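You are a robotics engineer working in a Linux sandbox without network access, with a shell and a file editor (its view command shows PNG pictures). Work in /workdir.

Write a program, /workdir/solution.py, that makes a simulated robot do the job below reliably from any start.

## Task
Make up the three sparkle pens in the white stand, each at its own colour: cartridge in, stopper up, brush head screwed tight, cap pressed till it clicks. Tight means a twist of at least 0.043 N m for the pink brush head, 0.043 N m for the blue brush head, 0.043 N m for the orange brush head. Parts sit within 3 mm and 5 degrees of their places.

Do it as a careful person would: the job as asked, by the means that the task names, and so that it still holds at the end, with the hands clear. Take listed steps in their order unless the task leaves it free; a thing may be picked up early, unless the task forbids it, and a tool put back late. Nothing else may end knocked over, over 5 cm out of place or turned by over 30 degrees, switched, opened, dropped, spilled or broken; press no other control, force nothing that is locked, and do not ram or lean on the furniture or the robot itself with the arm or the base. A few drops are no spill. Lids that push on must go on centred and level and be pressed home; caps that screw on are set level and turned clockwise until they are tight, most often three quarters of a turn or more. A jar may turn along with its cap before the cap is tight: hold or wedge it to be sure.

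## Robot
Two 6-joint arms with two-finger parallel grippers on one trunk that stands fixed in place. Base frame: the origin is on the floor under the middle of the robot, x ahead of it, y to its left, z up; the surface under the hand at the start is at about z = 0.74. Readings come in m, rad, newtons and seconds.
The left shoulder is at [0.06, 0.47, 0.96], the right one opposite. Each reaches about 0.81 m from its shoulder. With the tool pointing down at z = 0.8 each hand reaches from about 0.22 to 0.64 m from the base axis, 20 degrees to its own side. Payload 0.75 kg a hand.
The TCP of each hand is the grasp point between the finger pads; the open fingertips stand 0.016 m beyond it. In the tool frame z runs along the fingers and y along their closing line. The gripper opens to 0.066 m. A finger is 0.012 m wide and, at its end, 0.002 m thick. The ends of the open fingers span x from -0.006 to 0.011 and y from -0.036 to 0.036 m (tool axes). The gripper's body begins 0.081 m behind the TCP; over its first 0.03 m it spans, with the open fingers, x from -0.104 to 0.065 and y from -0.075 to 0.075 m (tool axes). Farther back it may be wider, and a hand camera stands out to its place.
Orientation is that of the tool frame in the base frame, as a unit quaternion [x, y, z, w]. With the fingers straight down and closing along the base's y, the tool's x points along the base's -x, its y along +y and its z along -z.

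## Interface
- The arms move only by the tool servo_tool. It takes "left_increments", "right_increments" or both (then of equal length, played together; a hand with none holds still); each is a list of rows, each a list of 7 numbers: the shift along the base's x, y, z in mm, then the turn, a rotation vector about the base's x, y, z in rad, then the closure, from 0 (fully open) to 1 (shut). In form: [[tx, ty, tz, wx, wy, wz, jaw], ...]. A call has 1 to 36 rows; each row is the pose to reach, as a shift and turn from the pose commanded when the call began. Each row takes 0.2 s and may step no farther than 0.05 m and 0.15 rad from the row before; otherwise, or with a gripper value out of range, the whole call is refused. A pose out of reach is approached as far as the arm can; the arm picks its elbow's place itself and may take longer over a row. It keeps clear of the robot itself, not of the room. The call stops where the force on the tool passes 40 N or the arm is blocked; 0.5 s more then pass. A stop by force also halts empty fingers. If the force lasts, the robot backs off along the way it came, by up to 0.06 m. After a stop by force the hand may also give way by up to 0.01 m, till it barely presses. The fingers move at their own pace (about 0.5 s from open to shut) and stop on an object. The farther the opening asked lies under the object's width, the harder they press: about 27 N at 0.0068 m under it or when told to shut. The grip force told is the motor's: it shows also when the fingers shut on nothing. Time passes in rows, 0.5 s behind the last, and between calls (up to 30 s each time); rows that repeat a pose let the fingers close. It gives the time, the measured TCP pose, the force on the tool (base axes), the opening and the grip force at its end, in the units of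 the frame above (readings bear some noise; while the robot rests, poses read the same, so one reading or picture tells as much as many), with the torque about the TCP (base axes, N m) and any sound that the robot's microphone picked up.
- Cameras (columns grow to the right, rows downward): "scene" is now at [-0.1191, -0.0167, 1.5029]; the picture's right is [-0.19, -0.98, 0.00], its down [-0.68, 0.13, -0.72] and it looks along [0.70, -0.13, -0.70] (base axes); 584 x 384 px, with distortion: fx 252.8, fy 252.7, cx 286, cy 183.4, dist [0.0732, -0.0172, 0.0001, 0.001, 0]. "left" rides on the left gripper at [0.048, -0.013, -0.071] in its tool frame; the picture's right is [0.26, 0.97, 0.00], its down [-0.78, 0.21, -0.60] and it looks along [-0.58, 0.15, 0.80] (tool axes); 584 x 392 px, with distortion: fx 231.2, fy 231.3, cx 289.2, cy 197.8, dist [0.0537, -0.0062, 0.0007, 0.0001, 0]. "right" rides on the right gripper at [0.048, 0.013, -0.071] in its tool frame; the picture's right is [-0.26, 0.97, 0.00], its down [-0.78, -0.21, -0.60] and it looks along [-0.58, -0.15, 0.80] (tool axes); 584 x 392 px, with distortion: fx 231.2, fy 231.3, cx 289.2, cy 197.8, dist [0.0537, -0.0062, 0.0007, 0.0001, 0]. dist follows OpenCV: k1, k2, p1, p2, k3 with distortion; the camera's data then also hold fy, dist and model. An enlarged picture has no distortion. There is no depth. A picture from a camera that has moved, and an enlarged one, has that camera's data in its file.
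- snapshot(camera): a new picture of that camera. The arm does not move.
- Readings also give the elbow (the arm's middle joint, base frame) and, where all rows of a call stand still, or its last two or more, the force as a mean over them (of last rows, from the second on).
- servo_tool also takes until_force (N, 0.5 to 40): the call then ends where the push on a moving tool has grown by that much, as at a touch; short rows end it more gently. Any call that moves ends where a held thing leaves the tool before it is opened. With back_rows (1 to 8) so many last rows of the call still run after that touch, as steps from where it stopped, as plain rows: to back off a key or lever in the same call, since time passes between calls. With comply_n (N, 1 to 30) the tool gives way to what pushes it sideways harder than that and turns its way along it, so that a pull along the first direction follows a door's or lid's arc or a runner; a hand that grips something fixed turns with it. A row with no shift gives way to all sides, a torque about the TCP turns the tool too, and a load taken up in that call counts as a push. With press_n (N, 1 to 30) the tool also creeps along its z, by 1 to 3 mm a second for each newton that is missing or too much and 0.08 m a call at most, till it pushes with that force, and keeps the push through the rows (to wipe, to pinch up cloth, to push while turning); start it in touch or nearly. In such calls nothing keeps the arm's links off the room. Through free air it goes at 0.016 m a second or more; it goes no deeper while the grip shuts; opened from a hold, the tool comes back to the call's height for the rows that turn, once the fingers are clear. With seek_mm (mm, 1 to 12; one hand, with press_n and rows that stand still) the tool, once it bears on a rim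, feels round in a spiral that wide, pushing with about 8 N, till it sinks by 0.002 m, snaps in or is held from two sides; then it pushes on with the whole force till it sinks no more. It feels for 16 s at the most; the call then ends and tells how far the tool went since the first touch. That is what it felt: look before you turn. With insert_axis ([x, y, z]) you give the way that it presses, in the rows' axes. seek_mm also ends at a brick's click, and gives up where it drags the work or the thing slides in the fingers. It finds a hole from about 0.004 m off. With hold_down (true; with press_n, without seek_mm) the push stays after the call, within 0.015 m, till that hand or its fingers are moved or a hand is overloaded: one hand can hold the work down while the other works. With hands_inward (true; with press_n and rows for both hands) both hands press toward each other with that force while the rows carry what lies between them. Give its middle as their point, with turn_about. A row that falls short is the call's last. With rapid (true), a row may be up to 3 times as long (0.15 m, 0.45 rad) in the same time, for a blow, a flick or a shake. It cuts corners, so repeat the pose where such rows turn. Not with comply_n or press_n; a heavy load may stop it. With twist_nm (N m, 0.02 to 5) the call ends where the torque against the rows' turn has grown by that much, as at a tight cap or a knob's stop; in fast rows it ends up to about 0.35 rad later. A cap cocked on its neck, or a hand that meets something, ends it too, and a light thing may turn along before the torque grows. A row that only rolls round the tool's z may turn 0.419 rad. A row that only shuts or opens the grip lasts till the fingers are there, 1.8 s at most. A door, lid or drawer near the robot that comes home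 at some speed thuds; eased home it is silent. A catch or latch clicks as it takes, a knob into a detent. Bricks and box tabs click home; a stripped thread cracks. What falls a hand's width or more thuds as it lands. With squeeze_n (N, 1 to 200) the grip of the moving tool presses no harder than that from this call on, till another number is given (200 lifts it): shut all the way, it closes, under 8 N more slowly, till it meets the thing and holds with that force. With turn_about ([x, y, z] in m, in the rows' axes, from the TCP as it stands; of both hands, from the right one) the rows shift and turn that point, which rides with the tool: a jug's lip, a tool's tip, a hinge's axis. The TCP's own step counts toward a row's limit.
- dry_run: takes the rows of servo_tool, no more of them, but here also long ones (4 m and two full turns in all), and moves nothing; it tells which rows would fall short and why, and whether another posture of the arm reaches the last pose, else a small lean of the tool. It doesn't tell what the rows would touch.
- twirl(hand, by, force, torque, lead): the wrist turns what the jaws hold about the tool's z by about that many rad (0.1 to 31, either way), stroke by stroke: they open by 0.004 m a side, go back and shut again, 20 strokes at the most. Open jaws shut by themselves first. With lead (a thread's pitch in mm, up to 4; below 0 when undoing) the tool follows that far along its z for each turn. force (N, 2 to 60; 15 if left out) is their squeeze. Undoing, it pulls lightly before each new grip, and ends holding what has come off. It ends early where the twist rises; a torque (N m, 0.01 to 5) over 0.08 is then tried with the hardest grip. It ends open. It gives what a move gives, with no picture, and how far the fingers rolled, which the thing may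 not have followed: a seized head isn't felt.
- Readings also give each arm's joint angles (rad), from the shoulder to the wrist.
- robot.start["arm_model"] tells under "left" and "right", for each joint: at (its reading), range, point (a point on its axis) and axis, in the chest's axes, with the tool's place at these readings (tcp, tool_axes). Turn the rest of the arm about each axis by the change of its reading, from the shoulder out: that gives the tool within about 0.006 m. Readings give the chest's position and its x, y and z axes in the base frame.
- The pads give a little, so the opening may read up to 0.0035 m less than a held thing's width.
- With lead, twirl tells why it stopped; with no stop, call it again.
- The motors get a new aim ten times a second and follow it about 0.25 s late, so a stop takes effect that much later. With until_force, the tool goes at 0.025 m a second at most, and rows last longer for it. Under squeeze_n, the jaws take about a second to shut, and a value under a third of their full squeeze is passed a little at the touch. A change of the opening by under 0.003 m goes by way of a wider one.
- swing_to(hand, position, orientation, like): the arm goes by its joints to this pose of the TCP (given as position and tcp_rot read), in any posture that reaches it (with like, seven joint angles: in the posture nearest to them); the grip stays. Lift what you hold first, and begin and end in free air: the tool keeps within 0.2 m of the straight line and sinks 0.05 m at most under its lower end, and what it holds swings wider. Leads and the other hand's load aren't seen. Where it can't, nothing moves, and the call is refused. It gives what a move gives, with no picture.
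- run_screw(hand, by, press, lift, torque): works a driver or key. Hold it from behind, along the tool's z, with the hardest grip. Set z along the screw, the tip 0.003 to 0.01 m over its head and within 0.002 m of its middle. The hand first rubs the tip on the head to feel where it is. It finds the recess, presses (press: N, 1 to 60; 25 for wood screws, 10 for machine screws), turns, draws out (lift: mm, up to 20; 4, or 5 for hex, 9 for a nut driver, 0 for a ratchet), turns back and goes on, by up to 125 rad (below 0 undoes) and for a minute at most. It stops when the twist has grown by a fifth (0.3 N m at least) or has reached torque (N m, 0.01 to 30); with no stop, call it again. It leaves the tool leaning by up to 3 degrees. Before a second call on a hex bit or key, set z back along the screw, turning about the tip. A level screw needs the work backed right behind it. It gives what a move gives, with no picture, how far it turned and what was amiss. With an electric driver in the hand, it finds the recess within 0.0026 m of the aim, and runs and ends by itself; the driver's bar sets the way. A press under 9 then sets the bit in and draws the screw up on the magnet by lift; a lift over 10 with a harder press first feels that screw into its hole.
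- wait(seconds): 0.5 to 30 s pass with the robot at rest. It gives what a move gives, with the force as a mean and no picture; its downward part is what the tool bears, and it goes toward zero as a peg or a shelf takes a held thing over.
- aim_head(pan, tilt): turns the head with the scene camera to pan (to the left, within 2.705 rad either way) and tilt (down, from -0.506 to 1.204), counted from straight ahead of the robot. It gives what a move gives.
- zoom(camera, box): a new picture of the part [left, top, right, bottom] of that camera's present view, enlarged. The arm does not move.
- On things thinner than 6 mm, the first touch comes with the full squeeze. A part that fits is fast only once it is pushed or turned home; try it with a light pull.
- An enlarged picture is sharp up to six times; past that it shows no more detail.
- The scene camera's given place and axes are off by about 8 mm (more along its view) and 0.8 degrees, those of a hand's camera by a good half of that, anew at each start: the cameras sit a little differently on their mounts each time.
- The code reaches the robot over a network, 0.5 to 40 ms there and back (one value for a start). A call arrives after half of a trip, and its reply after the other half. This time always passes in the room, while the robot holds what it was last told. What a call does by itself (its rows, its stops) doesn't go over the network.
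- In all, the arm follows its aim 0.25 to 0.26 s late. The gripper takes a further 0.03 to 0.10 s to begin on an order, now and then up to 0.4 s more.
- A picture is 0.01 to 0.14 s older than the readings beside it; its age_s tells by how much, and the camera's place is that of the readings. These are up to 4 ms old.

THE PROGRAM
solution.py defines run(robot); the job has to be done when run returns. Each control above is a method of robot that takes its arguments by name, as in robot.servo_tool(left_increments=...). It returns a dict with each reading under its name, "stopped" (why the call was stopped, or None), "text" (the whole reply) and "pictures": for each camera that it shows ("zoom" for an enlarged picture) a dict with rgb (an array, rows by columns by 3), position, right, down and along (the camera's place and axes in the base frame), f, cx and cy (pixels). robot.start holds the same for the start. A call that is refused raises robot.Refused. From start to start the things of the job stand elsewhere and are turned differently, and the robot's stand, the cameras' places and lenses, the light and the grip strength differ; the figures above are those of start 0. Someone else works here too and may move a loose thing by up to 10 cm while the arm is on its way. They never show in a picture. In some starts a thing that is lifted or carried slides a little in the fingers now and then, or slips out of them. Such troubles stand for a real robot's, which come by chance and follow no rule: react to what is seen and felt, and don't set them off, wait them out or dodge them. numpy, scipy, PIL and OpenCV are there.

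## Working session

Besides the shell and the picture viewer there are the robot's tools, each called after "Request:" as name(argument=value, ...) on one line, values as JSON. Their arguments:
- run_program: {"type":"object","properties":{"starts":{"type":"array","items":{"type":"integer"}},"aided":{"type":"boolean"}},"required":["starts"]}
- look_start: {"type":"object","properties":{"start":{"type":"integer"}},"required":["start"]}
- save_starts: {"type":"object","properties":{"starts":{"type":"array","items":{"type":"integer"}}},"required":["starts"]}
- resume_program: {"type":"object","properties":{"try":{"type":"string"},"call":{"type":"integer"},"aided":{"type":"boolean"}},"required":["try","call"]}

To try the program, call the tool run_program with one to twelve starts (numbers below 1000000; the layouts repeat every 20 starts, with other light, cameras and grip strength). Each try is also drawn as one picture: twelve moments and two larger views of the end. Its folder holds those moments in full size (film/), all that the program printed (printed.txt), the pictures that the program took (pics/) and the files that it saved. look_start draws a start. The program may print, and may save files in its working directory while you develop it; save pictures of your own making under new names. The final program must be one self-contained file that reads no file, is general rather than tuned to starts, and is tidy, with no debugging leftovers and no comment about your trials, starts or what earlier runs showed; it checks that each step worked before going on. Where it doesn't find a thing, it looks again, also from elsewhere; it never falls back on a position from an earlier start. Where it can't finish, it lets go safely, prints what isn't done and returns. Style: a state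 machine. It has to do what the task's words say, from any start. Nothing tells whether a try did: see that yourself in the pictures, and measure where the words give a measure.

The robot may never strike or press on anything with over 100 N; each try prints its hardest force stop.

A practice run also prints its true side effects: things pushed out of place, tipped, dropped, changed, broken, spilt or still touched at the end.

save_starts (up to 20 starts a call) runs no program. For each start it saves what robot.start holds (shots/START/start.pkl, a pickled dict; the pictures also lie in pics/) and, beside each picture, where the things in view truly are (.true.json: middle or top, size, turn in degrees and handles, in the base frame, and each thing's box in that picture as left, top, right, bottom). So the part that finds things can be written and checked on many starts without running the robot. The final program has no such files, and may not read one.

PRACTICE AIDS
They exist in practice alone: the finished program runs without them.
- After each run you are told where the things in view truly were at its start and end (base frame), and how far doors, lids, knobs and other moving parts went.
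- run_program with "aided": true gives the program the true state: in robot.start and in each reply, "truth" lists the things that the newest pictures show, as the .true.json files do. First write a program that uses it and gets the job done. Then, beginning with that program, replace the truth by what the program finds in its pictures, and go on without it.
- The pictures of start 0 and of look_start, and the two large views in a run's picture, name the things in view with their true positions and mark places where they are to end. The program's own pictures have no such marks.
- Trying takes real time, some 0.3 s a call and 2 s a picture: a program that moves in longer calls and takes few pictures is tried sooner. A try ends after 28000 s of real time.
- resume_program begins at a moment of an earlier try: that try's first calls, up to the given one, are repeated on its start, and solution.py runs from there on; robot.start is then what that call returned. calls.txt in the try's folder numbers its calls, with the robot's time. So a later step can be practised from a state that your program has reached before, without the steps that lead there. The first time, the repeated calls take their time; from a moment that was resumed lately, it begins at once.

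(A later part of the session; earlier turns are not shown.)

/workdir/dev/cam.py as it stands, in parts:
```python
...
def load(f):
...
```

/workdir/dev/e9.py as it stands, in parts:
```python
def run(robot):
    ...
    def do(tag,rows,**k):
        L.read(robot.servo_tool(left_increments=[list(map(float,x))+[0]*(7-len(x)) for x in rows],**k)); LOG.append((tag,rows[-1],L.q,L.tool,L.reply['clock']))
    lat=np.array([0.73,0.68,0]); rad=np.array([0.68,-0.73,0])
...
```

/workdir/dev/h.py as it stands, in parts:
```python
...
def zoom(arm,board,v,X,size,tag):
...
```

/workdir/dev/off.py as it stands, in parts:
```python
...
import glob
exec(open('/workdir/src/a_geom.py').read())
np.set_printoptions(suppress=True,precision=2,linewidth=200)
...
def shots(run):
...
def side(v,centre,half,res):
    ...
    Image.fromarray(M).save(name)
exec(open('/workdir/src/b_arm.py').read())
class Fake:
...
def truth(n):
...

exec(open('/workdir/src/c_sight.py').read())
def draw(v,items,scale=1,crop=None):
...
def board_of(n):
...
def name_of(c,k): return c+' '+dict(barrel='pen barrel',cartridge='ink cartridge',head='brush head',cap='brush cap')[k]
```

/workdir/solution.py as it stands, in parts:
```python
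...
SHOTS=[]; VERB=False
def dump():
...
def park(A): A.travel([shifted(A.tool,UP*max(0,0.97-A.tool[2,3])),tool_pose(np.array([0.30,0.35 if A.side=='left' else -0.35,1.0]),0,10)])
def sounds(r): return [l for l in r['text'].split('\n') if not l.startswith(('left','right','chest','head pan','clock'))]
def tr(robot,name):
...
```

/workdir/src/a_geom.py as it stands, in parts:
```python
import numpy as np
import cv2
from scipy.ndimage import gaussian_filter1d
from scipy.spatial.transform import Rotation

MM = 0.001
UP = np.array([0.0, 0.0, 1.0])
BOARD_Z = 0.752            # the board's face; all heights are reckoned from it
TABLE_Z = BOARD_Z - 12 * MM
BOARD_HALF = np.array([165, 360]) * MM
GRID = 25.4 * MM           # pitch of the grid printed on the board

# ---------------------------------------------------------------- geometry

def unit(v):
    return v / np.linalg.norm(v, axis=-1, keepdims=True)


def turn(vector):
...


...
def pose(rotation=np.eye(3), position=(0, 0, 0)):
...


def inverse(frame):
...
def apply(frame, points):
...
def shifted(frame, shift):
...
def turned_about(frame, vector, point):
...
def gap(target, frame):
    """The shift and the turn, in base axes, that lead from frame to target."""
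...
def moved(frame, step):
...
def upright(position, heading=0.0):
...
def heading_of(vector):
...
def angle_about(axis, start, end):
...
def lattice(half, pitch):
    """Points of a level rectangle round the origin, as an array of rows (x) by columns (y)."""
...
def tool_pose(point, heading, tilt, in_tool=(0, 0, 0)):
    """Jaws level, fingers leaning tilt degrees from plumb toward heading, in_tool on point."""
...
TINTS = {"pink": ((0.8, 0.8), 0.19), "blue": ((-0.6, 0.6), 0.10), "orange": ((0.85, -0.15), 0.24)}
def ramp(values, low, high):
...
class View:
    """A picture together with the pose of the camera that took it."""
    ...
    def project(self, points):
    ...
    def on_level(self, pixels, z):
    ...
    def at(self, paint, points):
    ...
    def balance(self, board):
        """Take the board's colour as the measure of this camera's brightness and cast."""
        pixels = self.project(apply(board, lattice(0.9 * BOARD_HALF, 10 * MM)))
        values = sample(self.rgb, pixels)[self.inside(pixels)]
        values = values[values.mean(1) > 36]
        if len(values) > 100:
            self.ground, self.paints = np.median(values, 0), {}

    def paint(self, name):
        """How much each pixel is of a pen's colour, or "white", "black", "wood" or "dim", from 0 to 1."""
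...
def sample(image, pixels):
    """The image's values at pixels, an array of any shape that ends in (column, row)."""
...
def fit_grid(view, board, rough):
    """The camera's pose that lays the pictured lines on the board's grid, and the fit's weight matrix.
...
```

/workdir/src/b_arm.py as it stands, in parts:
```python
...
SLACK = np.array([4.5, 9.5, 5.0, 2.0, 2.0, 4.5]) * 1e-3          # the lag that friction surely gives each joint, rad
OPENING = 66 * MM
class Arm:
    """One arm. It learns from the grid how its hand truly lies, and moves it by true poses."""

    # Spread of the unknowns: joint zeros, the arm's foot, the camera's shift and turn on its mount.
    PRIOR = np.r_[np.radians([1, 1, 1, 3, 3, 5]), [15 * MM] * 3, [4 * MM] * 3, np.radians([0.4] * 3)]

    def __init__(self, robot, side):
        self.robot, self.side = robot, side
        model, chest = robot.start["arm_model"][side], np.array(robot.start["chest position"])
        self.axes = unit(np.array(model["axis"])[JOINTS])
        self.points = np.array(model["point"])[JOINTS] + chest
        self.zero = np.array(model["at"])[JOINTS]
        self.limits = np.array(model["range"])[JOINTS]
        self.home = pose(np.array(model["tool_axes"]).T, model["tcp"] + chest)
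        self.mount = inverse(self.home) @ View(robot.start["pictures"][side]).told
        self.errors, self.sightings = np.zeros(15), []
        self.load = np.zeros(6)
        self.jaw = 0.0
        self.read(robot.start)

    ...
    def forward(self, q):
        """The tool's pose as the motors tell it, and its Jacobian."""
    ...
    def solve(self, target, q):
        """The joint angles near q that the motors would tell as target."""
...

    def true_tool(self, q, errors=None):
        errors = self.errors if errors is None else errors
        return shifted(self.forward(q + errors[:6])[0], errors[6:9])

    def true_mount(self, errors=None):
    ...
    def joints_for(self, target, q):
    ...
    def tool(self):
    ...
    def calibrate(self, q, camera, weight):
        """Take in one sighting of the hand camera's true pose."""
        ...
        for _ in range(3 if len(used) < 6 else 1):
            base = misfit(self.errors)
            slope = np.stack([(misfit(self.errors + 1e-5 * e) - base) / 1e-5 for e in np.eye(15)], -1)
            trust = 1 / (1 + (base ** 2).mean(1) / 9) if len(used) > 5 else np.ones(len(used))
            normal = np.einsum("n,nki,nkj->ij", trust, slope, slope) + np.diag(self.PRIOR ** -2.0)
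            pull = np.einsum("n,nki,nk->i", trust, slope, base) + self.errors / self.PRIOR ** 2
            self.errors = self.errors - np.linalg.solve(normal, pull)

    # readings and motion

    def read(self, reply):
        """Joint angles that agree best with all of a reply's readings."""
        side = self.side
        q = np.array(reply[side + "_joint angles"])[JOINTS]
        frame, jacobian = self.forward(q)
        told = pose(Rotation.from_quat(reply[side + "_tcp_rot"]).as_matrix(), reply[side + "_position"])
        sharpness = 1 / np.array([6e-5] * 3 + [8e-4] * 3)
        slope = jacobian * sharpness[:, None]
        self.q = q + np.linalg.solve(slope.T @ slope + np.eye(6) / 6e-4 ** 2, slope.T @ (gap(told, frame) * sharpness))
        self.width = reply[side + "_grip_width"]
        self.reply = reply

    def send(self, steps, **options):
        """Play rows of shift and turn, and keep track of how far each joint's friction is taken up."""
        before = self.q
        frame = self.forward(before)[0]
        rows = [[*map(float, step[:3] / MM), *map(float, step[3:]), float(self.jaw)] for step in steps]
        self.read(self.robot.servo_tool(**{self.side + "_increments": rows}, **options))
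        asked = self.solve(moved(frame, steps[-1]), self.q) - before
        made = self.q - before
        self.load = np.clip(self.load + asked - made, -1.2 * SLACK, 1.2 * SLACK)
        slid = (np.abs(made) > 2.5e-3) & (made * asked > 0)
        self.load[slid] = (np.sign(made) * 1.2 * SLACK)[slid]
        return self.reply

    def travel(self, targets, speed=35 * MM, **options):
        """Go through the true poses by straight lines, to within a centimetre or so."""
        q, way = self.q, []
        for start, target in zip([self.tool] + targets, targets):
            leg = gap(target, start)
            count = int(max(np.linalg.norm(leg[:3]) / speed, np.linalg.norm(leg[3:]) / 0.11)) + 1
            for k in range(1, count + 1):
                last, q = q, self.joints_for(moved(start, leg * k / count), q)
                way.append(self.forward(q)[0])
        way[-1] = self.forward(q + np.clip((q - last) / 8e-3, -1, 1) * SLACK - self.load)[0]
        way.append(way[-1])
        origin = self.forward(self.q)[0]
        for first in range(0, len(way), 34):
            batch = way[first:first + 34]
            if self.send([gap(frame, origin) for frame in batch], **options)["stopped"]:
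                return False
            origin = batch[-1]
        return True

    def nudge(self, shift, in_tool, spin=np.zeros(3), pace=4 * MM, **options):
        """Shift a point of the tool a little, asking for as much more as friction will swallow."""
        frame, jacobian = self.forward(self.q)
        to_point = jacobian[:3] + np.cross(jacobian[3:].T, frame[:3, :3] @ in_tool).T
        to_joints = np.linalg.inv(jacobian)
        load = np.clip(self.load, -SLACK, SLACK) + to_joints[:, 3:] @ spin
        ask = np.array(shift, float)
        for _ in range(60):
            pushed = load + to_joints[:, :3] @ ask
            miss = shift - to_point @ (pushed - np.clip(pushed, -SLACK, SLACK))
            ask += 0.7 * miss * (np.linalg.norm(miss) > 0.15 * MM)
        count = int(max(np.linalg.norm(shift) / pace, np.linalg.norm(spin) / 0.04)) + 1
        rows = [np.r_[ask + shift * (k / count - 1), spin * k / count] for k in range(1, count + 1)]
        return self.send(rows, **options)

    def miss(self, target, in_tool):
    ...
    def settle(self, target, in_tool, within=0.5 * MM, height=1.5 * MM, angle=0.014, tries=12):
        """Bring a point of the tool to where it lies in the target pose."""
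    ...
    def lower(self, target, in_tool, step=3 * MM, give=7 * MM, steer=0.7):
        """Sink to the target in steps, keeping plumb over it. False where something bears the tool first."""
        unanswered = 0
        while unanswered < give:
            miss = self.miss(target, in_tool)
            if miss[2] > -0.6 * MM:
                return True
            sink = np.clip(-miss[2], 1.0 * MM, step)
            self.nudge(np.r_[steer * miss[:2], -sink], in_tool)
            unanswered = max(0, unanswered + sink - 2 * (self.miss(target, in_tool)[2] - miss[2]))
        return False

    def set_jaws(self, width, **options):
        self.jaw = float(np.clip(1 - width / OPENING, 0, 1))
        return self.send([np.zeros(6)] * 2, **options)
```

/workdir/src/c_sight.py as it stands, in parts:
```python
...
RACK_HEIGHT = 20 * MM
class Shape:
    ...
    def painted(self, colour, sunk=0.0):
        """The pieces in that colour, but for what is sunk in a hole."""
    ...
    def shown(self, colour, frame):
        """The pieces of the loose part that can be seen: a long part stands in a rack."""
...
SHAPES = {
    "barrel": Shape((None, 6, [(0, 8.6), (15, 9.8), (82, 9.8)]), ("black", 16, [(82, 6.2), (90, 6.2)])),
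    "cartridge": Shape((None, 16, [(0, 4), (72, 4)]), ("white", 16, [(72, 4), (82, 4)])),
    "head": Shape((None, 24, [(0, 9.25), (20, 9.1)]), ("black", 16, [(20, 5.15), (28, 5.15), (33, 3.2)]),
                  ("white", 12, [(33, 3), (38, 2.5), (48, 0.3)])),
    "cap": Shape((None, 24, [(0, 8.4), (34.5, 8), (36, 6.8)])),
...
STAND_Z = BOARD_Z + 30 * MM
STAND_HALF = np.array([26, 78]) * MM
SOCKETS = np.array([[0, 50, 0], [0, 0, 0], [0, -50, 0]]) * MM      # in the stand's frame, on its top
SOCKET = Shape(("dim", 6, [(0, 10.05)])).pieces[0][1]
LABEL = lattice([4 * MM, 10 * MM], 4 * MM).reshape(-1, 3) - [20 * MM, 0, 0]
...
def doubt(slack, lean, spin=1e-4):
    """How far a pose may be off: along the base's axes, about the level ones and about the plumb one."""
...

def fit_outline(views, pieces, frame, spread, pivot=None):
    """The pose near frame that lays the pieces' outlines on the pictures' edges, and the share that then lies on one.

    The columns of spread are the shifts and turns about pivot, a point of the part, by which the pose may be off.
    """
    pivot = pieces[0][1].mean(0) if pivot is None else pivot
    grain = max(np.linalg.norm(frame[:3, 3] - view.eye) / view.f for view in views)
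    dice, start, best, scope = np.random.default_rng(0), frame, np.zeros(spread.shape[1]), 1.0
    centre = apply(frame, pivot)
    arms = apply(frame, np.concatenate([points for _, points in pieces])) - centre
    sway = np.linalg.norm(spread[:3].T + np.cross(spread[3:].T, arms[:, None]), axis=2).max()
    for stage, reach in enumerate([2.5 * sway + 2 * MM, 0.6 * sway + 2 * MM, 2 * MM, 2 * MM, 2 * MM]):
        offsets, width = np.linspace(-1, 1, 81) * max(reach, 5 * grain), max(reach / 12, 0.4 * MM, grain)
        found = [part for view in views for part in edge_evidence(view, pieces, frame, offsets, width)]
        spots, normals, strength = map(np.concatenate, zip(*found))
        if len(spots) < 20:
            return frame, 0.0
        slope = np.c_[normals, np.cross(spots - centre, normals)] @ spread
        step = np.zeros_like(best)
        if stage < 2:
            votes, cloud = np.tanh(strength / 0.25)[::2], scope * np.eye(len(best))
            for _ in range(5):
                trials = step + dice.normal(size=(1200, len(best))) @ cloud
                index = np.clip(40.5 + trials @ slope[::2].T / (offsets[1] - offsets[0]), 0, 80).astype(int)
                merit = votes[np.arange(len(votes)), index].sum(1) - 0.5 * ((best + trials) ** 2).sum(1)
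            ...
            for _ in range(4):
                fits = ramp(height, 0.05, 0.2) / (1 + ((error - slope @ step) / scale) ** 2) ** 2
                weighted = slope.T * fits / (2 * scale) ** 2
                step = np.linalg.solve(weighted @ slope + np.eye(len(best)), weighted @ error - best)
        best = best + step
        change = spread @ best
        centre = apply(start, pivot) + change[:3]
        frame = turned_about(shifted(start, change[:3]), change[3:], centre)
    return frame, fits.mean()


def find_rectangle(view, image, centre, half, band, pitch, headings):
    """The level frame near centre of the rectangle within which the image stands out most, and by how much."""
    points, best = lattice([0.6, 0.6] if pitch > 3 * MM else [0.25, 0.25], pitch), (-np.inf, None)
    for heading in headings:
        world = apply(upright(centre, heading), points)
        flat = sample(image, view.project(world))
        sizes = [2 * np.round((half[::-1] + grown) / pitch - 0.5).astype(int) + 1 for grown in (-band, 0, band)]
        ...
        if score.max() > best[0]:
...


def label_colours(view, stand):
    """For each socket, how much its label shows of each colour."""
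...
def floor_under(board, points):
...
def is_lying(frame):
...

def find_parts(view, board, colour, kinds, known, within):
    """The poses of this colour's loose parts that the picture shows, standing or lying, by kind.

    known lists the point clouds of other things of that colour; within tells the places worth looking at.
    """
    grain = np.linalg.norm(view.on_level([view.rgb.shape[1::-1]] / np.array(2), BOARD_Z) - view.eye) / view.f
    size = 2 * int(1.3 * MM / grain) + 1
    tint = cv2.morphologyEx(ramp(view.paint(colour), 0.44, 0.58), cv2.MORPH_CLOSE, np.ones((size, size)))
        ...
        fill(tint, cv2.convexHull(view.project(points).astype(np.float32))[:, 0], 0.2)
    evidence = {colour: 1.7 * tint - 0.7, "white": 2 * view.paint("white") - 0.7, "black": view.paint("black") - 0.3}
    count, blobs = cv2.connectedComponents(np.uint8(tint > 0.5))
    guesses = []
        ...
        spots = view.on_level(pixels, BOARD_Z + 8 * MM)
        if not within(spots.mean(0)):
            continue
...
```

```bash
cd /workdir; python3 - <<'E'
s=open('src/c_sight.py').read()
s=s.replace('''    evidence = {colour: 1.7 * tint - 0.7, "white": 2 * view.paint("white") - 0.7, "black": view.paint("black") - 0.3}
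''','''    white = cv2.morphologyEx(view.paint("white"), cv2.MORPH_TOPHAT, np.ones((int(14 * MM / grain),) * 2))
    evidence = {colour: 1.7 * tint - 0.7, "white": 2 * white - 0.6, "black": view.paint("black") - 0.3}
''')
s=s.replace("count, blobs = cv2.connectedComponents(np.uint8(tint > 0.5))","blobs = cv2.connectedComponents(np.uint8(tint > 0.5))[1]")
s+='''

def panorama(robot, wide, board):
    """One sharp picture of the board and its margin, pieced together from enlarged ones."""
    limit = np.array(wide.rgb.shape[1::-1])
    corners = wide.project(apply(board, lattice(BOARD_HALF + 0.11, 25 * MM))).reshape(-1, 2)
    low, high = np.maximum(corners.min(0), 0), np.minimum(corners.max(0), limit)
    times, tile = 5.3, limit / 5.3
    cx, cy = (wide.matrix[:2, 2] - low) * times
    right, down, along, position = wide.told[:3].T
    whole = View(dict(rgb=np.zeros((*((high - low) * times).astype(int)[::-1], 3), np.uint8), position=position,
                      right=right, down=down, along=along, f=wide.f * times, cx=cx, cy=cy))
    counts = np.ceil((high - low - 6) / (tile - 6)).astype(int)
    for left, top in product(*[np.linspace(a, b, n) for a, b, n in zip(low, high - tile, counts)]):
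        box = [int(value) for value in (left, top, left + tile[0], top + tile[1])]
        part = View(robot.zoom(camera="scene", box=box)["pictures"]["zoom"])
        warp = whole.matrix @ whole.told[:3, :3].T @ part.told[:3, :3] @ np.linalg.inv(part.matrix)
        cv2.warpPerspective(part.rgb, warp, whole.rgb.shape[1::-1], whole.rgb, borderMode=cv2.BORDER_TRANSPARENT)
    return whole


def find_fixtures(view, board):
    """Balls (x, y, z, radius) that stand for the racks and pegs on the board, its rim, and the leaflet behind it."""
    pitch = 3 * MM
    points = apply(board, lattice(BOARD_HALF - [22 * MM, 16 * MM], pitch))
    balls = []
    for height, least, most in ((7 * MM, 30, 260), (RACK_HEIGHT, 1200, 12000)):
        wood = cv2.morphologyEx(np.uint8(view.at("wood", points + UP * height) > 0.5), cv2.MORPH_OPEN, np.ones((2, 2)))
        blobs = cv2.connectedComponents(wood)[1]
        area = np.bincount(blobs.ravel())[blobs] * (pitch / MM) ** 2
        chosen = (blobs > 0) & (area > least) & (area < most)
        if height == RACK_HEIGHT:
            chosen = cv2.morphologyEx(np.uint8(chosen), cv2.MORPH_CLOSE, np.ones((9, 9))) > 0
            chosen[1::2] = chosen[:, 1::2] = False
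        balls.append(points[chosen] + UP * (height - 2 * MM))
    face = apply(board, lattice(BOARD_HALF - 2 * MM, 6 * MM)) - UP * 2 * MM
    balls += [face[0], face[-1], face[:, 0], face[:, -1]]
    behind = apply(board, lattice([0.07, 0.42], pitch) + [BOARD_HALF[0] + 0.07, 0, TABLE_Z - BOARD_Z])
    paper = cv2.morphologyEx(np.uint8(view.at("white", behind) > 0.5), cv2.MORPH_OPEN, np.ones((3, 9)))
    columns = np.nonzero(paper.any(0))[0][::5]
    foot = behind[paper.argmax(0)[columns], columns] - board[:3, 0] * 5 * MM
    balls += [foot + rise * (UP + 0.3 * board[:3, 0]) for rise in np.arange(0, 0.28, 0.015)]
    balls = np.concatenate(balls)
    return np.c_[balls, np.full(len(balls), 2 * MM)]
'''
open('src/c_sight.py','w').write(s)
s=open('src/a_geom.py').read()
s=s.replace("import numpy as np\nimport cv2\n","from functools import lru_cache\nfrom itertools import product\nfrom typing import NamedTuple\n\nimport cv2\nimport numpy as np\n").replace("from scipy.spatial.tr","from scipy.spatial import ConvexHull\nfrom scipy.spatial.distance import cdist\nfrom scipy.spatial.tr")
s=s.replace('''

# ---------------------------------------------------------------- geometry''','''

class Trouble(Exception):
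    """A step did not go as it should."""


# ---------------------------------------------------------------- geometry''')
open('src/a_geom.py','w').write(s)

s=open('src/b_arm.py').read()
s=s.replace("np.radians([1, 1, 1, 3, 3, 5]), [15 * MM] * 3","np.radians([1.5, 1, 1, 3, 3, 5]), [15 * MM] * 3")
s=s.replace('''        self.jaw = 0.0
''','''        self.jaw, self.carried = 0.0, None
        self.sign = 1 if side == "left" else -1
''')
s=s.replace('''    def true_tool(self''','''    def posture(self, target):
        """The joint angles for a true pose, elbow up and wrist bent. None where it is not well within reach."""
        motion = shifted(target, -self.errors[6:9]) @ inverse(self.home)
        shoulder, elbow, wrist = self.points[[1, 2, 4]]
        upper, fore, reach = elbow - shoulder, wrist - elbow, apply(motion, wrist) - shoulder
        cosine = (reach @ reach - upper @ upper - fore @ fore) / (2 * np.linalg.norm(upper) * np.linalg.norm(fore))
        if not -0.8 < cosine < 0.95:
            return None
        a, d = self.axes, np.zeros(6)
        d[0] = angle_about(a[0], upper + fore, reach)
        d[2] = np.arccos(cosine) - angle_about(a[2], upper, fore)
        d[1] = angle_about(a[1], upper + turn(a[2] * d[2]) @ fore, turn(-a[0] * d[0]) @ reach)
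        rest = (turn(a[0] * d[0]) @ turn(a[1] * d[1]) @ turn(a[2] * d[2])).T @ motion[:3, :3]
        d[4] = np.arccos(np.clip(a[3] @ rest @ a[5], -1, 1)) - angle_about(a[4], a[3], a[5])
        d[3] = angle_about(a[3], turn(a[4] * d[4]) @ a[5], rest @ a[5])
        d[5] = angle_about(a[5], a[4], (turn(a[3] * d[3]) @ turn(a[4] * d[4])).T @ rest @ a[4])
        q = (self.zero + d - self.errors[:6] + np.pi) % (2 * np.pi) - np.pi
        inside = (q > self.limits[:, 0] + 0.12) & (q < self.limits[:, 1] - 0.12)
        return q if inside.all() and q[4] > 0.3 else None

    def true_tool(self''')
s=s.replace('''    # readings and motion
''','''    def picture(self, kind, reply):
        view = View(reply["pictures"][kind])
        view.frame = self.true_tool(self.q) @ self.true_mount() @ inverse(self.forward(self.q)[0] @ self.mount) @ view.told
        return view

    def glance(self, board):
        """A picture from the hand's camera, posed by the joints alone."""
        view = View(self.robot.snapshot(camera=self.side)["pictures"][self.side])
        q = self.solve(view.told @ inverse(self.mount), self.q)
        self.load, self.q = self.load + self.q - q, q
        view.frame = self.tool @ self.true_mount()
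        view.balance(board)
        return view

    def look(self, board, points=None):
        """A picture posed with the help of the grid; an enlarged one round the points where some are given."""
        wide = self.glance(board)
        fit = fit_grid(wide, board, False)
        if fit and np.linalg.norm(fit[0][:3, 3] - wide.eye) < 6 * MM:
            self.calibrate(self.q, *fit)
            reckoned, weight = self.tool @ self.true_mount(), fit[1] / 4
            firmness = np.diag(np.repeat([0.7 * MM, 3e-3], 3) ** -2.0)
            wide.frame = moved(reckoned, np.linalg.solve(weight + firmness, weight @ gap(fit[0], reckoned)))
        if points is None:
            return wide
        pixels, limit = wide.project(points), np.array(wide.rgb.shape[1::-1])
        size = limit * np.clip((np.ptp(pixels, axis=0) / limit).max(), 0.17, 0.9)
        corner = np.clip((pixels.min(0) + pixels.max(0) - size) / 2, 0, limit - size)
        box = [int(value) for value in (*corner, *(corner + size))]
        close = View(self.robot.zoom(camera=self.side, box=box)["pictures"]["zoom"])
        close.frame, close.ground = wide.frame @ inverse(wide.told) @ close.told, wide.ground
        return close

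    # readings and motion
''')
a=s.index('    def picture('); b=s.index('    def glance('); s=s[:a]+s[b:]
s=s.replace('''        self.load[slid] = (np.sign(made) * 1.2 * SLACK)[slid]
        return self.reply
''','''        self.load[slid] = (np.sign(made) * 1.2 * SLACK)[slid]
        if self.carried and self.width < self.carried.shape.radius:
            self.carried = None
            raise Trouble("the part is not in the fingers")
        if self.reply["stopped"]:
            self.load = np.zeros(6)
            raise Trouble(f"the {self.side} arm was stopped: {self.reply['stopped']}")
        return self.reply
''')
a=s.index('    def travel('); b=s.index('    def nudge(')
s=s[:a]+'''    def travel(self, targets, pace=35 * MM):
        """Go through the true poses by straight lines, leading each joint by its friction."""
        q, lead, way = self.q, self.load, []
        for start, target in zip([self.tool] + targets, targets):
            leg = gap(target, start)
            count = int(max(np.linalg.norm(leg[:3]) / pace, np.linalg.norm(leg[3:]) / 0.1)) + 1
            for k in range(1, count + 1):
                last, q = q, self.joints_for(moved(start, leg * k / count), q)
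                lead = np.clip(lead + 2 * (q - last), -SLACK, SLACK)
                way.append(self.forward(q + lead - self.load)[0])
        way.append(way[-1])
        origin = self.forward(self.q)[0]
        for first in range(0, len(way), 34):
            batch = way[first:first + 34]
            self.send([gap(frame, origin) for frame in batch])
            origin = batch[-1]

'''+s[b:]
s=s.replace('''        return self.send([np.zeros(6)] * 2, **options)
''','''        self.send([np.zeros(6)] * 2, **options)
''')
open('src/b_arm.py','w').write(s.rstrip('\n')+'\n')
E
cat > src/d_room.py <<'E'


# ---------------------------------------------------------------- keeping clear

DECK_EDGE, DECK_Z = 0.195, 0.84        # the robot's own deck
# The hand as another hand must see it: balls in the tool's frame.
HAND_BALLS = np.array([(5, 0, -5, 42), (5, 0, -45, 58), (5, 48, -85, 48), (5, -48, -85, 48), (-65, 0, -105, 52),
                       (35, 0, -90, 45), (0, 0, -150, 55), (0, 0, -200, 55)]) * MM


@lru_cache(maxsize=None)
def hand_blocks(opening):
    """Half the hand (y > 0) at that opening in mm, as convex blocks: their corners and their faces."""
    finger = [(x, opening / 2 + y, z) for z, xs, ys in ((17, (-1, 10.5), (0, 2)), (-40, (-24, 38), (0, 17.5)),
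                                                        (-60, (-24, 38), (0, 22))) for x in xs for y in ys]
    boxes = [((-25, 37), (-1, 75), (-110, -58)), ((0, 65), (-1, 30), (-111, -70)),
             ((-104, 0), (-1, 35), (-135, -81)), ((-45, 45), (-1, 45), (-230, -110))]
    blocks = [np.array(corners, float) * MM for corners in [finger] + [list(product(*box)) for box in boxes]]
    corners = np.concatenate(blocks)
    return np.r_[corners, corners * [1, -1, 1]], [np.unique(ConvexHull(b).equations.round(6), axis=0) for b in blocks]


class Carried(NamedTuple):
    shape: Shape
    held: np.ndarray            # the part's pose in the tool's frame


class Surroundings:
    """What one hand has to keep clear of: the floor and a cloud of balls."""

    def __init__(self, board, balls):
        self.board, self.balls = board, balls

    def above_floor(self, points):
        return points[:, 2] - np.where(points[:, 0] < DECK_EDGE, DECK_Z, floor_under(self.board, points))

    def clearance(self, tool, opening, carried=None):
        corners, blocks = hand_blocks(round(opening / MM))
        least = (self.above_floor(apply(tool, corners)) + 10 * MM * (corners[:, 2] > 0)).min()
        balls = self.balls[np.linalg.norm(self.balls[:, :3] - tool[:3, 3] + 0.08 * tool[:3, 2], axis=1) < 0.23]
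        local = (balls[:, :3] - tool[:3, 3]) @ tool[:3, :3]
        local[:, 1] = np.abs(local[:, 1])
        for faces in blocks:
            least = ((local @ faces[:, :3].T + faces[:, 3]).max(1) - balls[:, 3]).min(initial=least)
        if carried:
            part = carried.shape.balls(tool @ carried.held)
            least = min(least, (self.above_floor(part[:, :3]) - part[:, 3]).min())
            least = (cdist(part[:, :3], balls[:, :3]) - part[:, 3:] - balls[:, 3]).min(initial=least)
        return least

    def merit(self, arm, tools, opening, enough=14 * MM):
        """How well the arm takes all these poses: clear of things, not stretched, its wrist little twisted."""
        postures = [arm.posture(tool) for tool in tools]
        if any(q is None for q in postures):
            return -np.inf
        clear = min(self.clearance(tool, opening) for tool in tools)
        if clear < enough / 10:
            return -np.inf
        strain = max(5 * ramp(q[2], 1.0, 0.5) ** 2 + 4 * ramp(q[4], 0.6, 0.3) + abs(q[3]) + 0.5 * abs(q[5])
                     for q in postures)
        return 15 * np.sqrt(min(clear / enough, 1)) - strain

    def in_sight(self, eye, point):
        line = point + np.linspace(25 * MM / np.linalg.norm(eye - point), 0.8, 20)[:, None] * (eye - point)
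        return (cdist(line, self.balls[:, :3]) - self.balls[:, 3]).min() > 8 * MM

    def route(self, arm, target):
        """Poses that lead the hand and what it carries to the target, as low as is safe."""
        opening = max(arm.width, (1 - arm.jaw) * OPENING)

        def clearance(tools):
            return min(self.clearance(tool, opening, arm.carried) for tool in tools)

        def raised(tool, lift):
            inward = unit((arm.points[1] - tool[:3, 3]) * [1, 1, 0])
            for options in ([lift * UP], [lift * (UP + 0.6 * inward)]):
                q = arm.posture(shifted(tool, options[0]))
                if q is not None:
                    return q
            return None

        needed, best = min(25 * MM, clearance([arm.tool, target]) - 1 * MM), (2 * MM, None)
        for up, down in sorted(product((0, 0.04, 0.08, 0.13, 0.19), repeat=2), key=sum):
            stops = [arm.q, raised(arm.tool, up) if up else arm.q, raised(target, down), arm.posture(target)]
            if any(q is None for q in stops):
                continue
            tools = [arm.true_tool(q) for a, b in zip(stops, stops[1:])
                     for q in np.linspace(a, b, int(np.ceil(np.abs(b - a).max() / 0.06)) + 1)[1:]] + [target]
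            clear = clearance(tools)
            if clear >= needed:
                return tools
            best = max(best, (clear, tools), key=lambda option: option[0])
        if best[1] is None:
            raise Trouble(f"the {arm.side} hand has no clear way")
        return best[1]


def camera_on(arm, point, heading, elevation, distance):
    """The tool's pose that has its camera see the point clear of the fingers, looking toward heading."""
    way = tool_pose(point, heading, 90 - elevation)[:3, 2]
    return tool_pose(point - distance * way, heading, 72 - elevation, arm.mount[:3, 3])


def best_of(options):
    """The (merit, ...) with the highest merit; None where none is feasible."""
    best = max(options, key=lambda option: option[0], default=(-np.inf,))
    return best if np.isfinite(best[0]) else None
E
python3 - <<'E'
s=open('/workdir/src/d_room.py').read()
s=s.replace('''            for options in ([lift * UP], [lift * (UP + 0.6 * inward)]):
                q = arm.posture(shifted(tool, options[0]))
                if q is not None:
                    return q
            return None
''','''            plumb = arm.posture(shifted(tool, lift * UP))
            return arm.posture(shifted(tool, lift * (UP + 0.6 * inward))) if plumb is None else plumb
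''')
open('/workdir/src/d_room.py','w').write(s)
s=open('/workdir/dev/off.py').read()
s+="exec(open('/workdir/src/d_room.py').read())\n"
open('/workdir/dev/off.py','w').write(s)
E
cat > /tmp/t6.py <<'E'
exec(open('/workdir/dev/off.py').read())
import time
rng=np.random.default_rng(0)
for n in (0,7):
  for side in('left','right'):
    a=Arm(Fake(n),side); a.errors[:9]=np.r_[rng.normal(size=6)*0.03,0.01,-0.01,0.003]; E=[];t=time.time()
    for k in range(300):
        q=rng.uniform([-1.5,-1,0.6,-2.5,0.4,-2.8],[1.5,1,2.4,2.5,2,2.8]); p=a.posture(a.true_tool(q))
        E.append(np.nan if p is None else np.abs(p-q).max())
    E=np.array(E); print(side,np.isnan(E).mean(),np.nanpercentile(E,[50,90,99]),(time.time()-t)/300)
# labels visible in calibration views?
for n in (6,15,18,10):
    B=board_of(n); print([label_colours(s['v'],shifted(B,[0.04,0,0.03])).trace().round(1) for s in shots(f'/workdir/runs/023_start{n}/shots.pkl') if s['tag']=='cal'])
E
python3 /tmp/t6.py | sed 's/np.float64//g'
```

```text
left 0.03 [0.   0.   3.92] 0.0009245864550272623
right 0.03666666666666667 [0.   0.   4.63] 0.0008641584714253744
left 0.04 [0.   0.   3.49] 0.0007034007708231608
right 0.06666666666666667 [0.   0.01 4.69] 0.0008121554056803386
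[(3.0), (3.0), (2.0), (3.0), (3.0), (3.0), (3.0), (2.0), (3.0), (3.0)]
[(2.7), (2.7), (2.0), (2.7), (2.7), (3.0), (3.0), (2.7), (3.0), (3.0)]
[(2.7), (2.7), (2.0), (2.7), (3.0), (3.0), (3.0), (2.0), (3.0), (2.9)]
[(2.7), (2.9), (2.0), (3.0), (3.0), (3.0), (3.0), (2.0), (3.0), (3.0)]
```

```bash
cd /workdir; python3 - <<'E'
s=open('src/c_sight.py').read()
s=s.replace('''def find_parts(view, board, colour, kinds, known, within):
    """The poses of this colour's loose parts that the picture shows, standing or lying, by kind.

    known lists the point clouds of other things of that colour; within tells the places worth looking at.
    """
    grain = np.linalg.norm(view.on_level([view.rgb.shape[1::-1]] / np.array(2), BOARD_Z) - view.eye) / view.f
''','''def find_parts(view, board, colour, kinds, known, centre, half):
    """The poses, by kind, of this colour's loose parts that the picture shows standing or lying round centre.

    known lists the point clouds of other things of that colour.
    """
    grain = np.linalg.norm(centre - view.eye) / view.f
''').replace("if not within(spots.mean(0)):","if (np.abs(spots.mean(0) - centre)[:2] > half).any():")
open('src/c_sight.py','w').write(s)
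s=open('src/a_geom.py').read()
s=s.replace("values[values.mean(1) > 36]","values[(values.mean(1) > 36) & (values.mean(1) < 125)]")
open('src/a_geom.py','w').write(s)
E
cat > /tmp/t7.py <<'E'
exec(open('/workdir/dev/off.py').read())
import time
def zooms(n,tag):
    L=[s for s in shots(f'/workdir/runs/023_start{n}/shots.pkl') if s['tag'] in(tag,tag+'z') and 'side' in s]; out=[]
    for w,z in zip(L[::2],L[1::2]): w['v'].balance(board_of(n)); z['v'].ground=w['v'].ground; out.append(z['v'])
    return out
for n in (6,15,18,10):
    C=np.array(truth(n)['pink pen barrel']['centre']); V=zooms(n,'pink pen barrel'); o=''
    for h in(-30,-15,0,15):
        f0=upright(C*[1,1,0]+[0.001,-0.001,BOARD_Z],h); f,q=fit_outline(V,SHAPES['barrel'].shown('pink',f0),f0,doubt(np.array([2,2,0.2])*MM,0.01,0.15))
        o+=f' {heading_of(f[:3,0]):.1f} q{q:.2f} {((apply(f,UP*0.066)-C)[:2]/MM).round(1)}'
    print(n,o)
for n,c,k in((6,'blue','cap'),(15,'pink','head'),(18,'orange','head')):
    C=np.array(truth(n)[name_of(c,k)]['centre']); sh=SHAPES[k]
    for v in zooms(n,'lying'):
        t=time.time(); F=find_parts(v,board_of(n),c,[k],[],C,0.04); t=time.time()-t
        if k not in F: print(n,'missing'); continue
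        o=''
        for f0 in(F[k],turned_about(F[k],UP*np.pi,apply(F[k],sh.middle))):
            f,q=fit_outline([v],sh.shown(c,f0),f0,doubt(np.array([2,2,0.3])*MM,0.01,0.12))
            o+=f' h{heading_of(f[:3,2]):.1f} up{f[2,2]:.2f} q{q:.3f} {((apply(f,UP*sh.length/2)-C)/MM).round(1)}'
        print(n,o,round(t,2))
E
python3 /tmp/t7.py
```

```text
6  -33.8 q0.64 [ 0.5 -0.6] -13.1 q0.55 [-0.8 -0.2] 2.8 q0.77 [ 0.6 -0.2] 8.4 q0.74 [ 1.1 -0.4]
15  -30.7 q0.49 [-1.1  0.6] -11.1 q0.68 [-0.4  0.9] 1.9 q0.69 [0.2 0.2] 8.3 q0.66 [-0.4  0.4]
18  -37.0 q0.67 [-1.1  0. ] -4.6 q0.67 [-0.9  0.4] -1.6 q0.68 [-0.5  0.2] 19.9 q0.68 [-1.  0.]
10  -40.9 q0.67 [-0.9  0.1] -3.0 q0.75 [-0.1  0.1] 1.9 q0.78 [ 0.2 -0.1] 7.2 q0.76 [ 0.4 -0.2]
6  h88.4 up0.00 q0.487 [ 0.3 -0.6  0.4] h-89.6 up-0.00 q0.473 [ 0.2 -0.7  0.3] 0.27
6  h88.9 up0.00 q0.565 [0.5 0.8 0.3] h-89.4 up-0.00 q0.494 [ 0.4 -0.1  0.3] 0.27
6  h-89.6 up-0.00 q0.592 [0.  0.1 0.4] h89.3 up0.00 q0.522 [-0.1  1.8  0.4] 0.29
15  h-107.3 up0.00 q0.841 [-0.9  1.1  0.3] h72.9 up0.00 q0.886 [ 7.4 28.1  0.2] 0.57
15  h-106.1 up-0.00 q0.872 [-0.1  0.4  0.2] h75.3 up0.00 q0.840 [ 7.4 27.6  0.3] 0.55
15  h72.6 up-0.00 q0.710 [ 8.  28.4  0.2] h-106.6 up-0.00 q0.820 [-0.2  1.4  0.2] 0.43
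18  h0.5 up0.00 q0.658 [ 0.3 -0.4  0.2] h-178.1 up-0.00 q0.605 [-27.9  -0.9   0.2] 0.5
18  h0.9 up-0.00 q0.781 [-0.1 -0.2  0.2] h-178.6 up0.00 q0.717 [-28.2  -0.7   0.2] 0.49
18  h1.2 up-0.00 q0.633 [-0.  -0.4  0.3] h-177.4 up0.00 q0.677 [-28.1  -1.2   0.3] 0.42
```

```bash
cd /workdir; python3 - <<'E'
s=open('src/c_sight.py').read()
s=s.replace('''def fit_outline(views''','''class Fit(NamedTuple):
    frame: np.ndarray
    share: float            # of the outline in view that lies on an edge
    support: float          # the length of that much outline


def fit_outline(views''')
s=s.replace("on the pictures' edges, and the share that then lies on one.","on the pictures' edges.")
s=s.replace("return frame, 0.0","return Fit(frame, 0.0, 0.0)").replace("return frame, fits.mean()","return Fit(frame, fits.mean(), fits.sum() * 0.8 * MM)")
s=s.replace('''def panorama(''','''def end_is_closed(views, centre, axis):
    """Whether two pictures show one flat pattern across a glittery tube's end, and not its inside."""
    across = unit(np.cross(axis, UP))
    frame = pose(np.c_[across, np.cross(axis, across), axis], centre)
    first, second = [sample(view.rgb.mean(2).astype(np.float32), view.project(apply(frame, lattice([h, h], 0.2 * MM))))
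                     for view, h in zip(views, (4.4 * MM, 5.6 * MM))]
    first, second = [image - cv2.GaussianBlur(image, (0, 0), 6) for image in (first, second)]
    return cv2.matchTemplate(second, first, cv2.TM_CCOEFF_NORMED).max() > 0.55


def panorama(''')
open('src/c_sight.py','w').write(s)
s=open('src/b_arm.py').read()
s=s.replace('''            unanswered = max(0, unanswered + sink - 2 * (self.miss(target, in_tool)[2] - miss[2]))
        return False
''','''            unanswered = max(0, unanswered + sink - 2 * (self.miss(target, in_tool)[2] - miss[2]))
        self.send([np.r_[UP * unanswered / 2, 0, 0, 0]])
        return False
''')
open('src/b_arm.py','w').write(s)
E
cat > src/e_job.py <<'E'


# ---------------------------------------------------------------- the job

class Handling(NamedTuple):
    """How a kind of part is gripped and put in. The last four are heights of its foot."""
    height: float           # of the grip above the part's foot
    point: np.ndarray       # where that lies in the tool's frame
    opening: float
    squeeze: float
    entry: float            # where it meets the rim of its place
    caught: float           # where it is surely in
    release: float          # where it is let go
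    seat: float             # where it rests then


def handling(height, point, opening, squeeze, *levels):
    return Handling(height * MM, np.array(point) * MM, opening * MM, squeeze, *(BOARD_Z + np.array(levels) * MM))


HANDLING = {
    "barrel": handling(66, (4.5, 0, 5), 34, 25, 30, 24, 8, 6),
    "cartridge": handling(77.5, (5, 0, 9), 24, 14, 96, 86, 29, 20.5),
    "head": handling(14, (5, 0, 9), 34, 18, 96, 97.5, 91, 93),
    "cap": handling(26, (5, 0, 7), 32, 27, 136, 118, 111, 108),
}
HOVER = 25 * MM                     # a held part is measured this far above its place
TIGHT_Z = BOARD_Z + 88 * MM         # the foot of a head that is screwed home
TIGHT_TORQUE = 0.043
THREAD = 900                        # degrees from the thread's start to its end
ATTEMPTS = 6


class Plan(NamedTuple):
    merit: float
    arm: Arm
    grasp: np.ndarray
    point: np.ndarray       # of the grip, in the tool's frame
    goal: np.ndarray        # the part's pose where it is let go
    aside: bool             # the goal is only a better place to take it from


def standoff(tool):
    """The pose from which the open fingers go round a part, and to which they leave it."""
    return shifted(tool, 25 * MM * UP - 35 * MM * tool[:3, 2])


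def at_height(frame, z):
    return shifted(frame, (z - frame[2, 3]) * UP)


def around(frame, low, high, radius):
    """The corners of a box round a stretch of a part's axis."""
    return apply(frame, list(product((-radius, radius), (-radius, radius), (low, high))))


class Job:
    """The state machine: each state is a method that returns the next state."""

    def __init__(self, robot):
        self.robot = robot
        self.arms = [Arm(robot, "left"), Arm(robot, "right")]
        self.board = self.stand = self.scene_fix = None
        self.sockets, self.loose, self.mounted = {}, {}, {}
        self.fixtures = np.zeros((0, 4))
        self.steps, self.done, self.failures = [], set(), {}
        self.part = self.plan = self.taken_from = None
        self.examined = self.misses = 0

    def run(self):
        state, mishaps = self.clear_view, 0
        while state and mishaps < 40:
            try:
                state = state()
            except (Trouble, self.robot.Refused) as trouble:
                print(f"{' '.join(self.part or ['setting up'])}: {trouble}")
                self.failures[self.part] = self.failures.get(self.part, 0) + 1
                state, mishaps = self.recover, mishaps + 1
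        missing = [f"{colour} {kind}" for colour, kind in product(TINTS, SHAPES) if (colour, kind) not in self.done]
        print("Not done: " + ", ".join(missing) if missing else "All three pens are made up.")

    # what is known of the room

    @property
    def shape(self):
        return SHAPES[self.part[1]]

    @property
    def handling(self):
        return HANDLING[self.part[1]]

    def other(self, arm):
        return self.arms[arm is self.arms[0]]

    def surroundings(self, hands=(), ignore=(), hand_balls=HAND_BALLS):
        """The fixtures, the stand, the parts but for those to ignore, and hands at the given poses."""
        top = apply(self.stand, lattice(STAND_HALF - 2 * MM, 8 * MM)).reshape(-1, 3) - 3 * MM * UP
        balls = [self.fixtures, np.c_[top, np.full(len(top), 3 * MM)]]
        balls += [SHAPES[part[1]].balls(frame) for part, frame in {**self.loose, **self.mounted}.items()
                  if part not in ignore]
        balls += [np.c_[apply(tool, hand_balls[:, :3]), hand_balls[:, 3]] for tool in hands]
        return Surroundings(self.board, np.concatenate(balls))

    def pen(self):
        return [part for part in self.mounted if part[0] == self.part[0]]

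    def place(self):
        """The point over which the present part goes in."""
        colour, kind = self.part
        if kind == "barrel":
            return apply(self.stand, self.sockets[colour])
        if kind == "cap":
            return apply(self.mounted[colour, "head"], 25 * MM * UP)
        return apply(self.mounted[colour, "barrel"], SHAPES["barrel"].length * UP)

    def spot(self, view, colour, kinds, centre, half):
        """The loose parts of one colour in a picture; its label and its other known parts are passed over."""
        label = np.array(list(product((-30, -11), (-19, 19), (2, -20)))) * MM + self.sockets[colour]
        known = [apply(self.stand, label)]
        known += [around(frame, 0, SHAPES[part[1]].length + 2 * MM, SHAPES[part[1]].radius + 1 * MM)
                  for part, frame in {**self.loose, **self.mounted}.items() if part[0] == colour and part[1] not in kinds]
        return find_parts(view, self.board, colour, kinds, known, centre, half)

    def refine(self, views, frame, spin=0.15):
        """The present part's pose, from pictures that show it at rest near frame."""
        lying, barrel = is_lying(frame), self.part[1] == "barrel"
        rise = 1.5 if lying or frame[2, 3] > BOARD_Z + 2 * MM else 0.2
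        spread = doubt(np.array([2.5, 2.5, rise]) * MM, 0.03 if lying else 0.012, spin if lying or barrel else 1e-4)
        return fit_outline(views, self.shape.shown(self.part[0], frame), frame, spread)

    def view_of(self, arm, frame, margin):
        return arm.look(self.board, around(frame, -margin, self.shape.length + margin, self.shape.radius + margin))

    # moving about

    def go(self, arm, target):
        if np.abs(gap(target, arm.tool)).max() > 0.012:
            arm.travel(self.surroundings([self.other(arm).tool]).route(arm, target))

    def parked(self, arm):
        return tool_pose(np.array([0.30, arm.sign * 0.56, 1.08]), arm.sign * 10, 0)

    def park(self, *arms):
        for arm in arms:
            self.go(arm, self.parked(arm))

    def reach_round(self, arm, grasp, point):
        """From the stand-off, bring the open fingers round a part."""
        above = at_height(grasp, arm.tool[2, 3] - 15 * MM)
        arm.travel([above])
        arm.settle(above, point, within=1.2 * MM, height=4 * MM, tries=6)
        arm.lower(grasp, point, step=10 * MM)
        if arm.miss(grasp, point)[2] < -4 * MM:
            raise Trouble("the fingers met something")
        arm.settle(grasp, point, within=0.7 * MM, height=1 * MM, tries=6)

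    def let_go(self, arm):
        arm.carried = None
        arm.set_jaws(self.handling.opening)
        arm.travel([shifted(arm.tool, 20 * MM * UP), standoff(arm.tool)], pace=12 * MM)

    def watch(self, worker, tools, point):
        """Bring the other hand's camera to where it sees the point from across the worker's."""
        arm, ignore = self.other(worker), self.pen() + [self.part]
        room, sight = self.surroundings(tools), self.surroundings(tools[:1], ignore, HAND_BALLS[2:])
        along = heading_of(point - apply(tools[0], worker.mount[:3, 3]))
        options = []
        for heading, elevation, distance in product(range(-180, 180, 15), (30, 42), (0.19, 0.23, 0.28, 0.34)):
            tool, across = camera_on(arm, point, heading, elevation, distance), abs(np.sin(np.radians(heading - along)))
            if across > 0.4 and sight.in_sight(apply(tool, arm.mount[:3, 3]), point):
                merit = room.merit(arm, [tool], OPENING, enough=50 * MM)
                stays = np.abs(gap(tool, arm.tool)).max() < 0.06
                options.append((merit + 12 * across - 30 * distance + elevation / 12 + 3 * stays, tool, stays))
        best = best_of(options)
        if best is None:
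            self.park(arm)
            return [worker]
        if not best[2]:
            self.go(arm, best[1])
        if arm.jaw:
            arm.set_jaws(OPENING)
        return [worker, arm]

    # planning

    def grasps(self, frame):
        """The tool's poses that grip the present part with level jaws, each with the grip's place in the tool."""
        how = self.handling
        centre = apply(frame, how.height * UP)
        if is_lying(frame):
            top = heading_of(frame[:3, 2])
            for heading, tilt in product((top, top + 180), range(-40, 51, 5)):
                lean, room = np.radians(abs(tilt)), self.shape.radius - 1 * MM
                depth = min(17 * MM - how.point[2], (room - 5 * MM * np.sin(lean)) / np.cos(lean))
                point = np.array([how.point[0], 0, 17 * MM - depth])
                yield tool_pose(centre, heading, tilt, point), point
        else:
            step = 60 if self.part[1] == "barrel" else 15
            for heading, tilt in product(heading_of(frame[:3, 0]) + np.arange(0, 360, step), range(15, 51, 5)):
                yield tool_pose(centre, heading, tilt, how.point), how.point

    def picks(self, frame):
        """(merit, arm, grasp, point) for every way to pick the present part up, the best first."""
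        room, options = self.surroundings(ignore=[self.part]), []
        for arm, (grasp, point) in product(self.arms, list(self.grasps(frame))):
            tools = [grasp, standoff(grasp), shifted(grasp, 35 * MM * UP)]
            options.append((room.merit(arm, tools, self.handling.opening), arm, grasp, point))
        return sorted((option for option in options if np.isfinite(option[0])), key=lambda option: -option[0])

    def plan_direct(self, frame):
        """The best way to take the present part from frame to its place in one grip."""
        how, room = self.handling, self.surroundings(ignore=self.pen() + [self.part])
        spins = heading_of(self.stand[:3, 0]) + np.arange(0, 360, 60 if self.part[1] == "barrel" else 15)
        plans, tried = [], set()
        for merit, arm, grasp, point in self.picks(frame):
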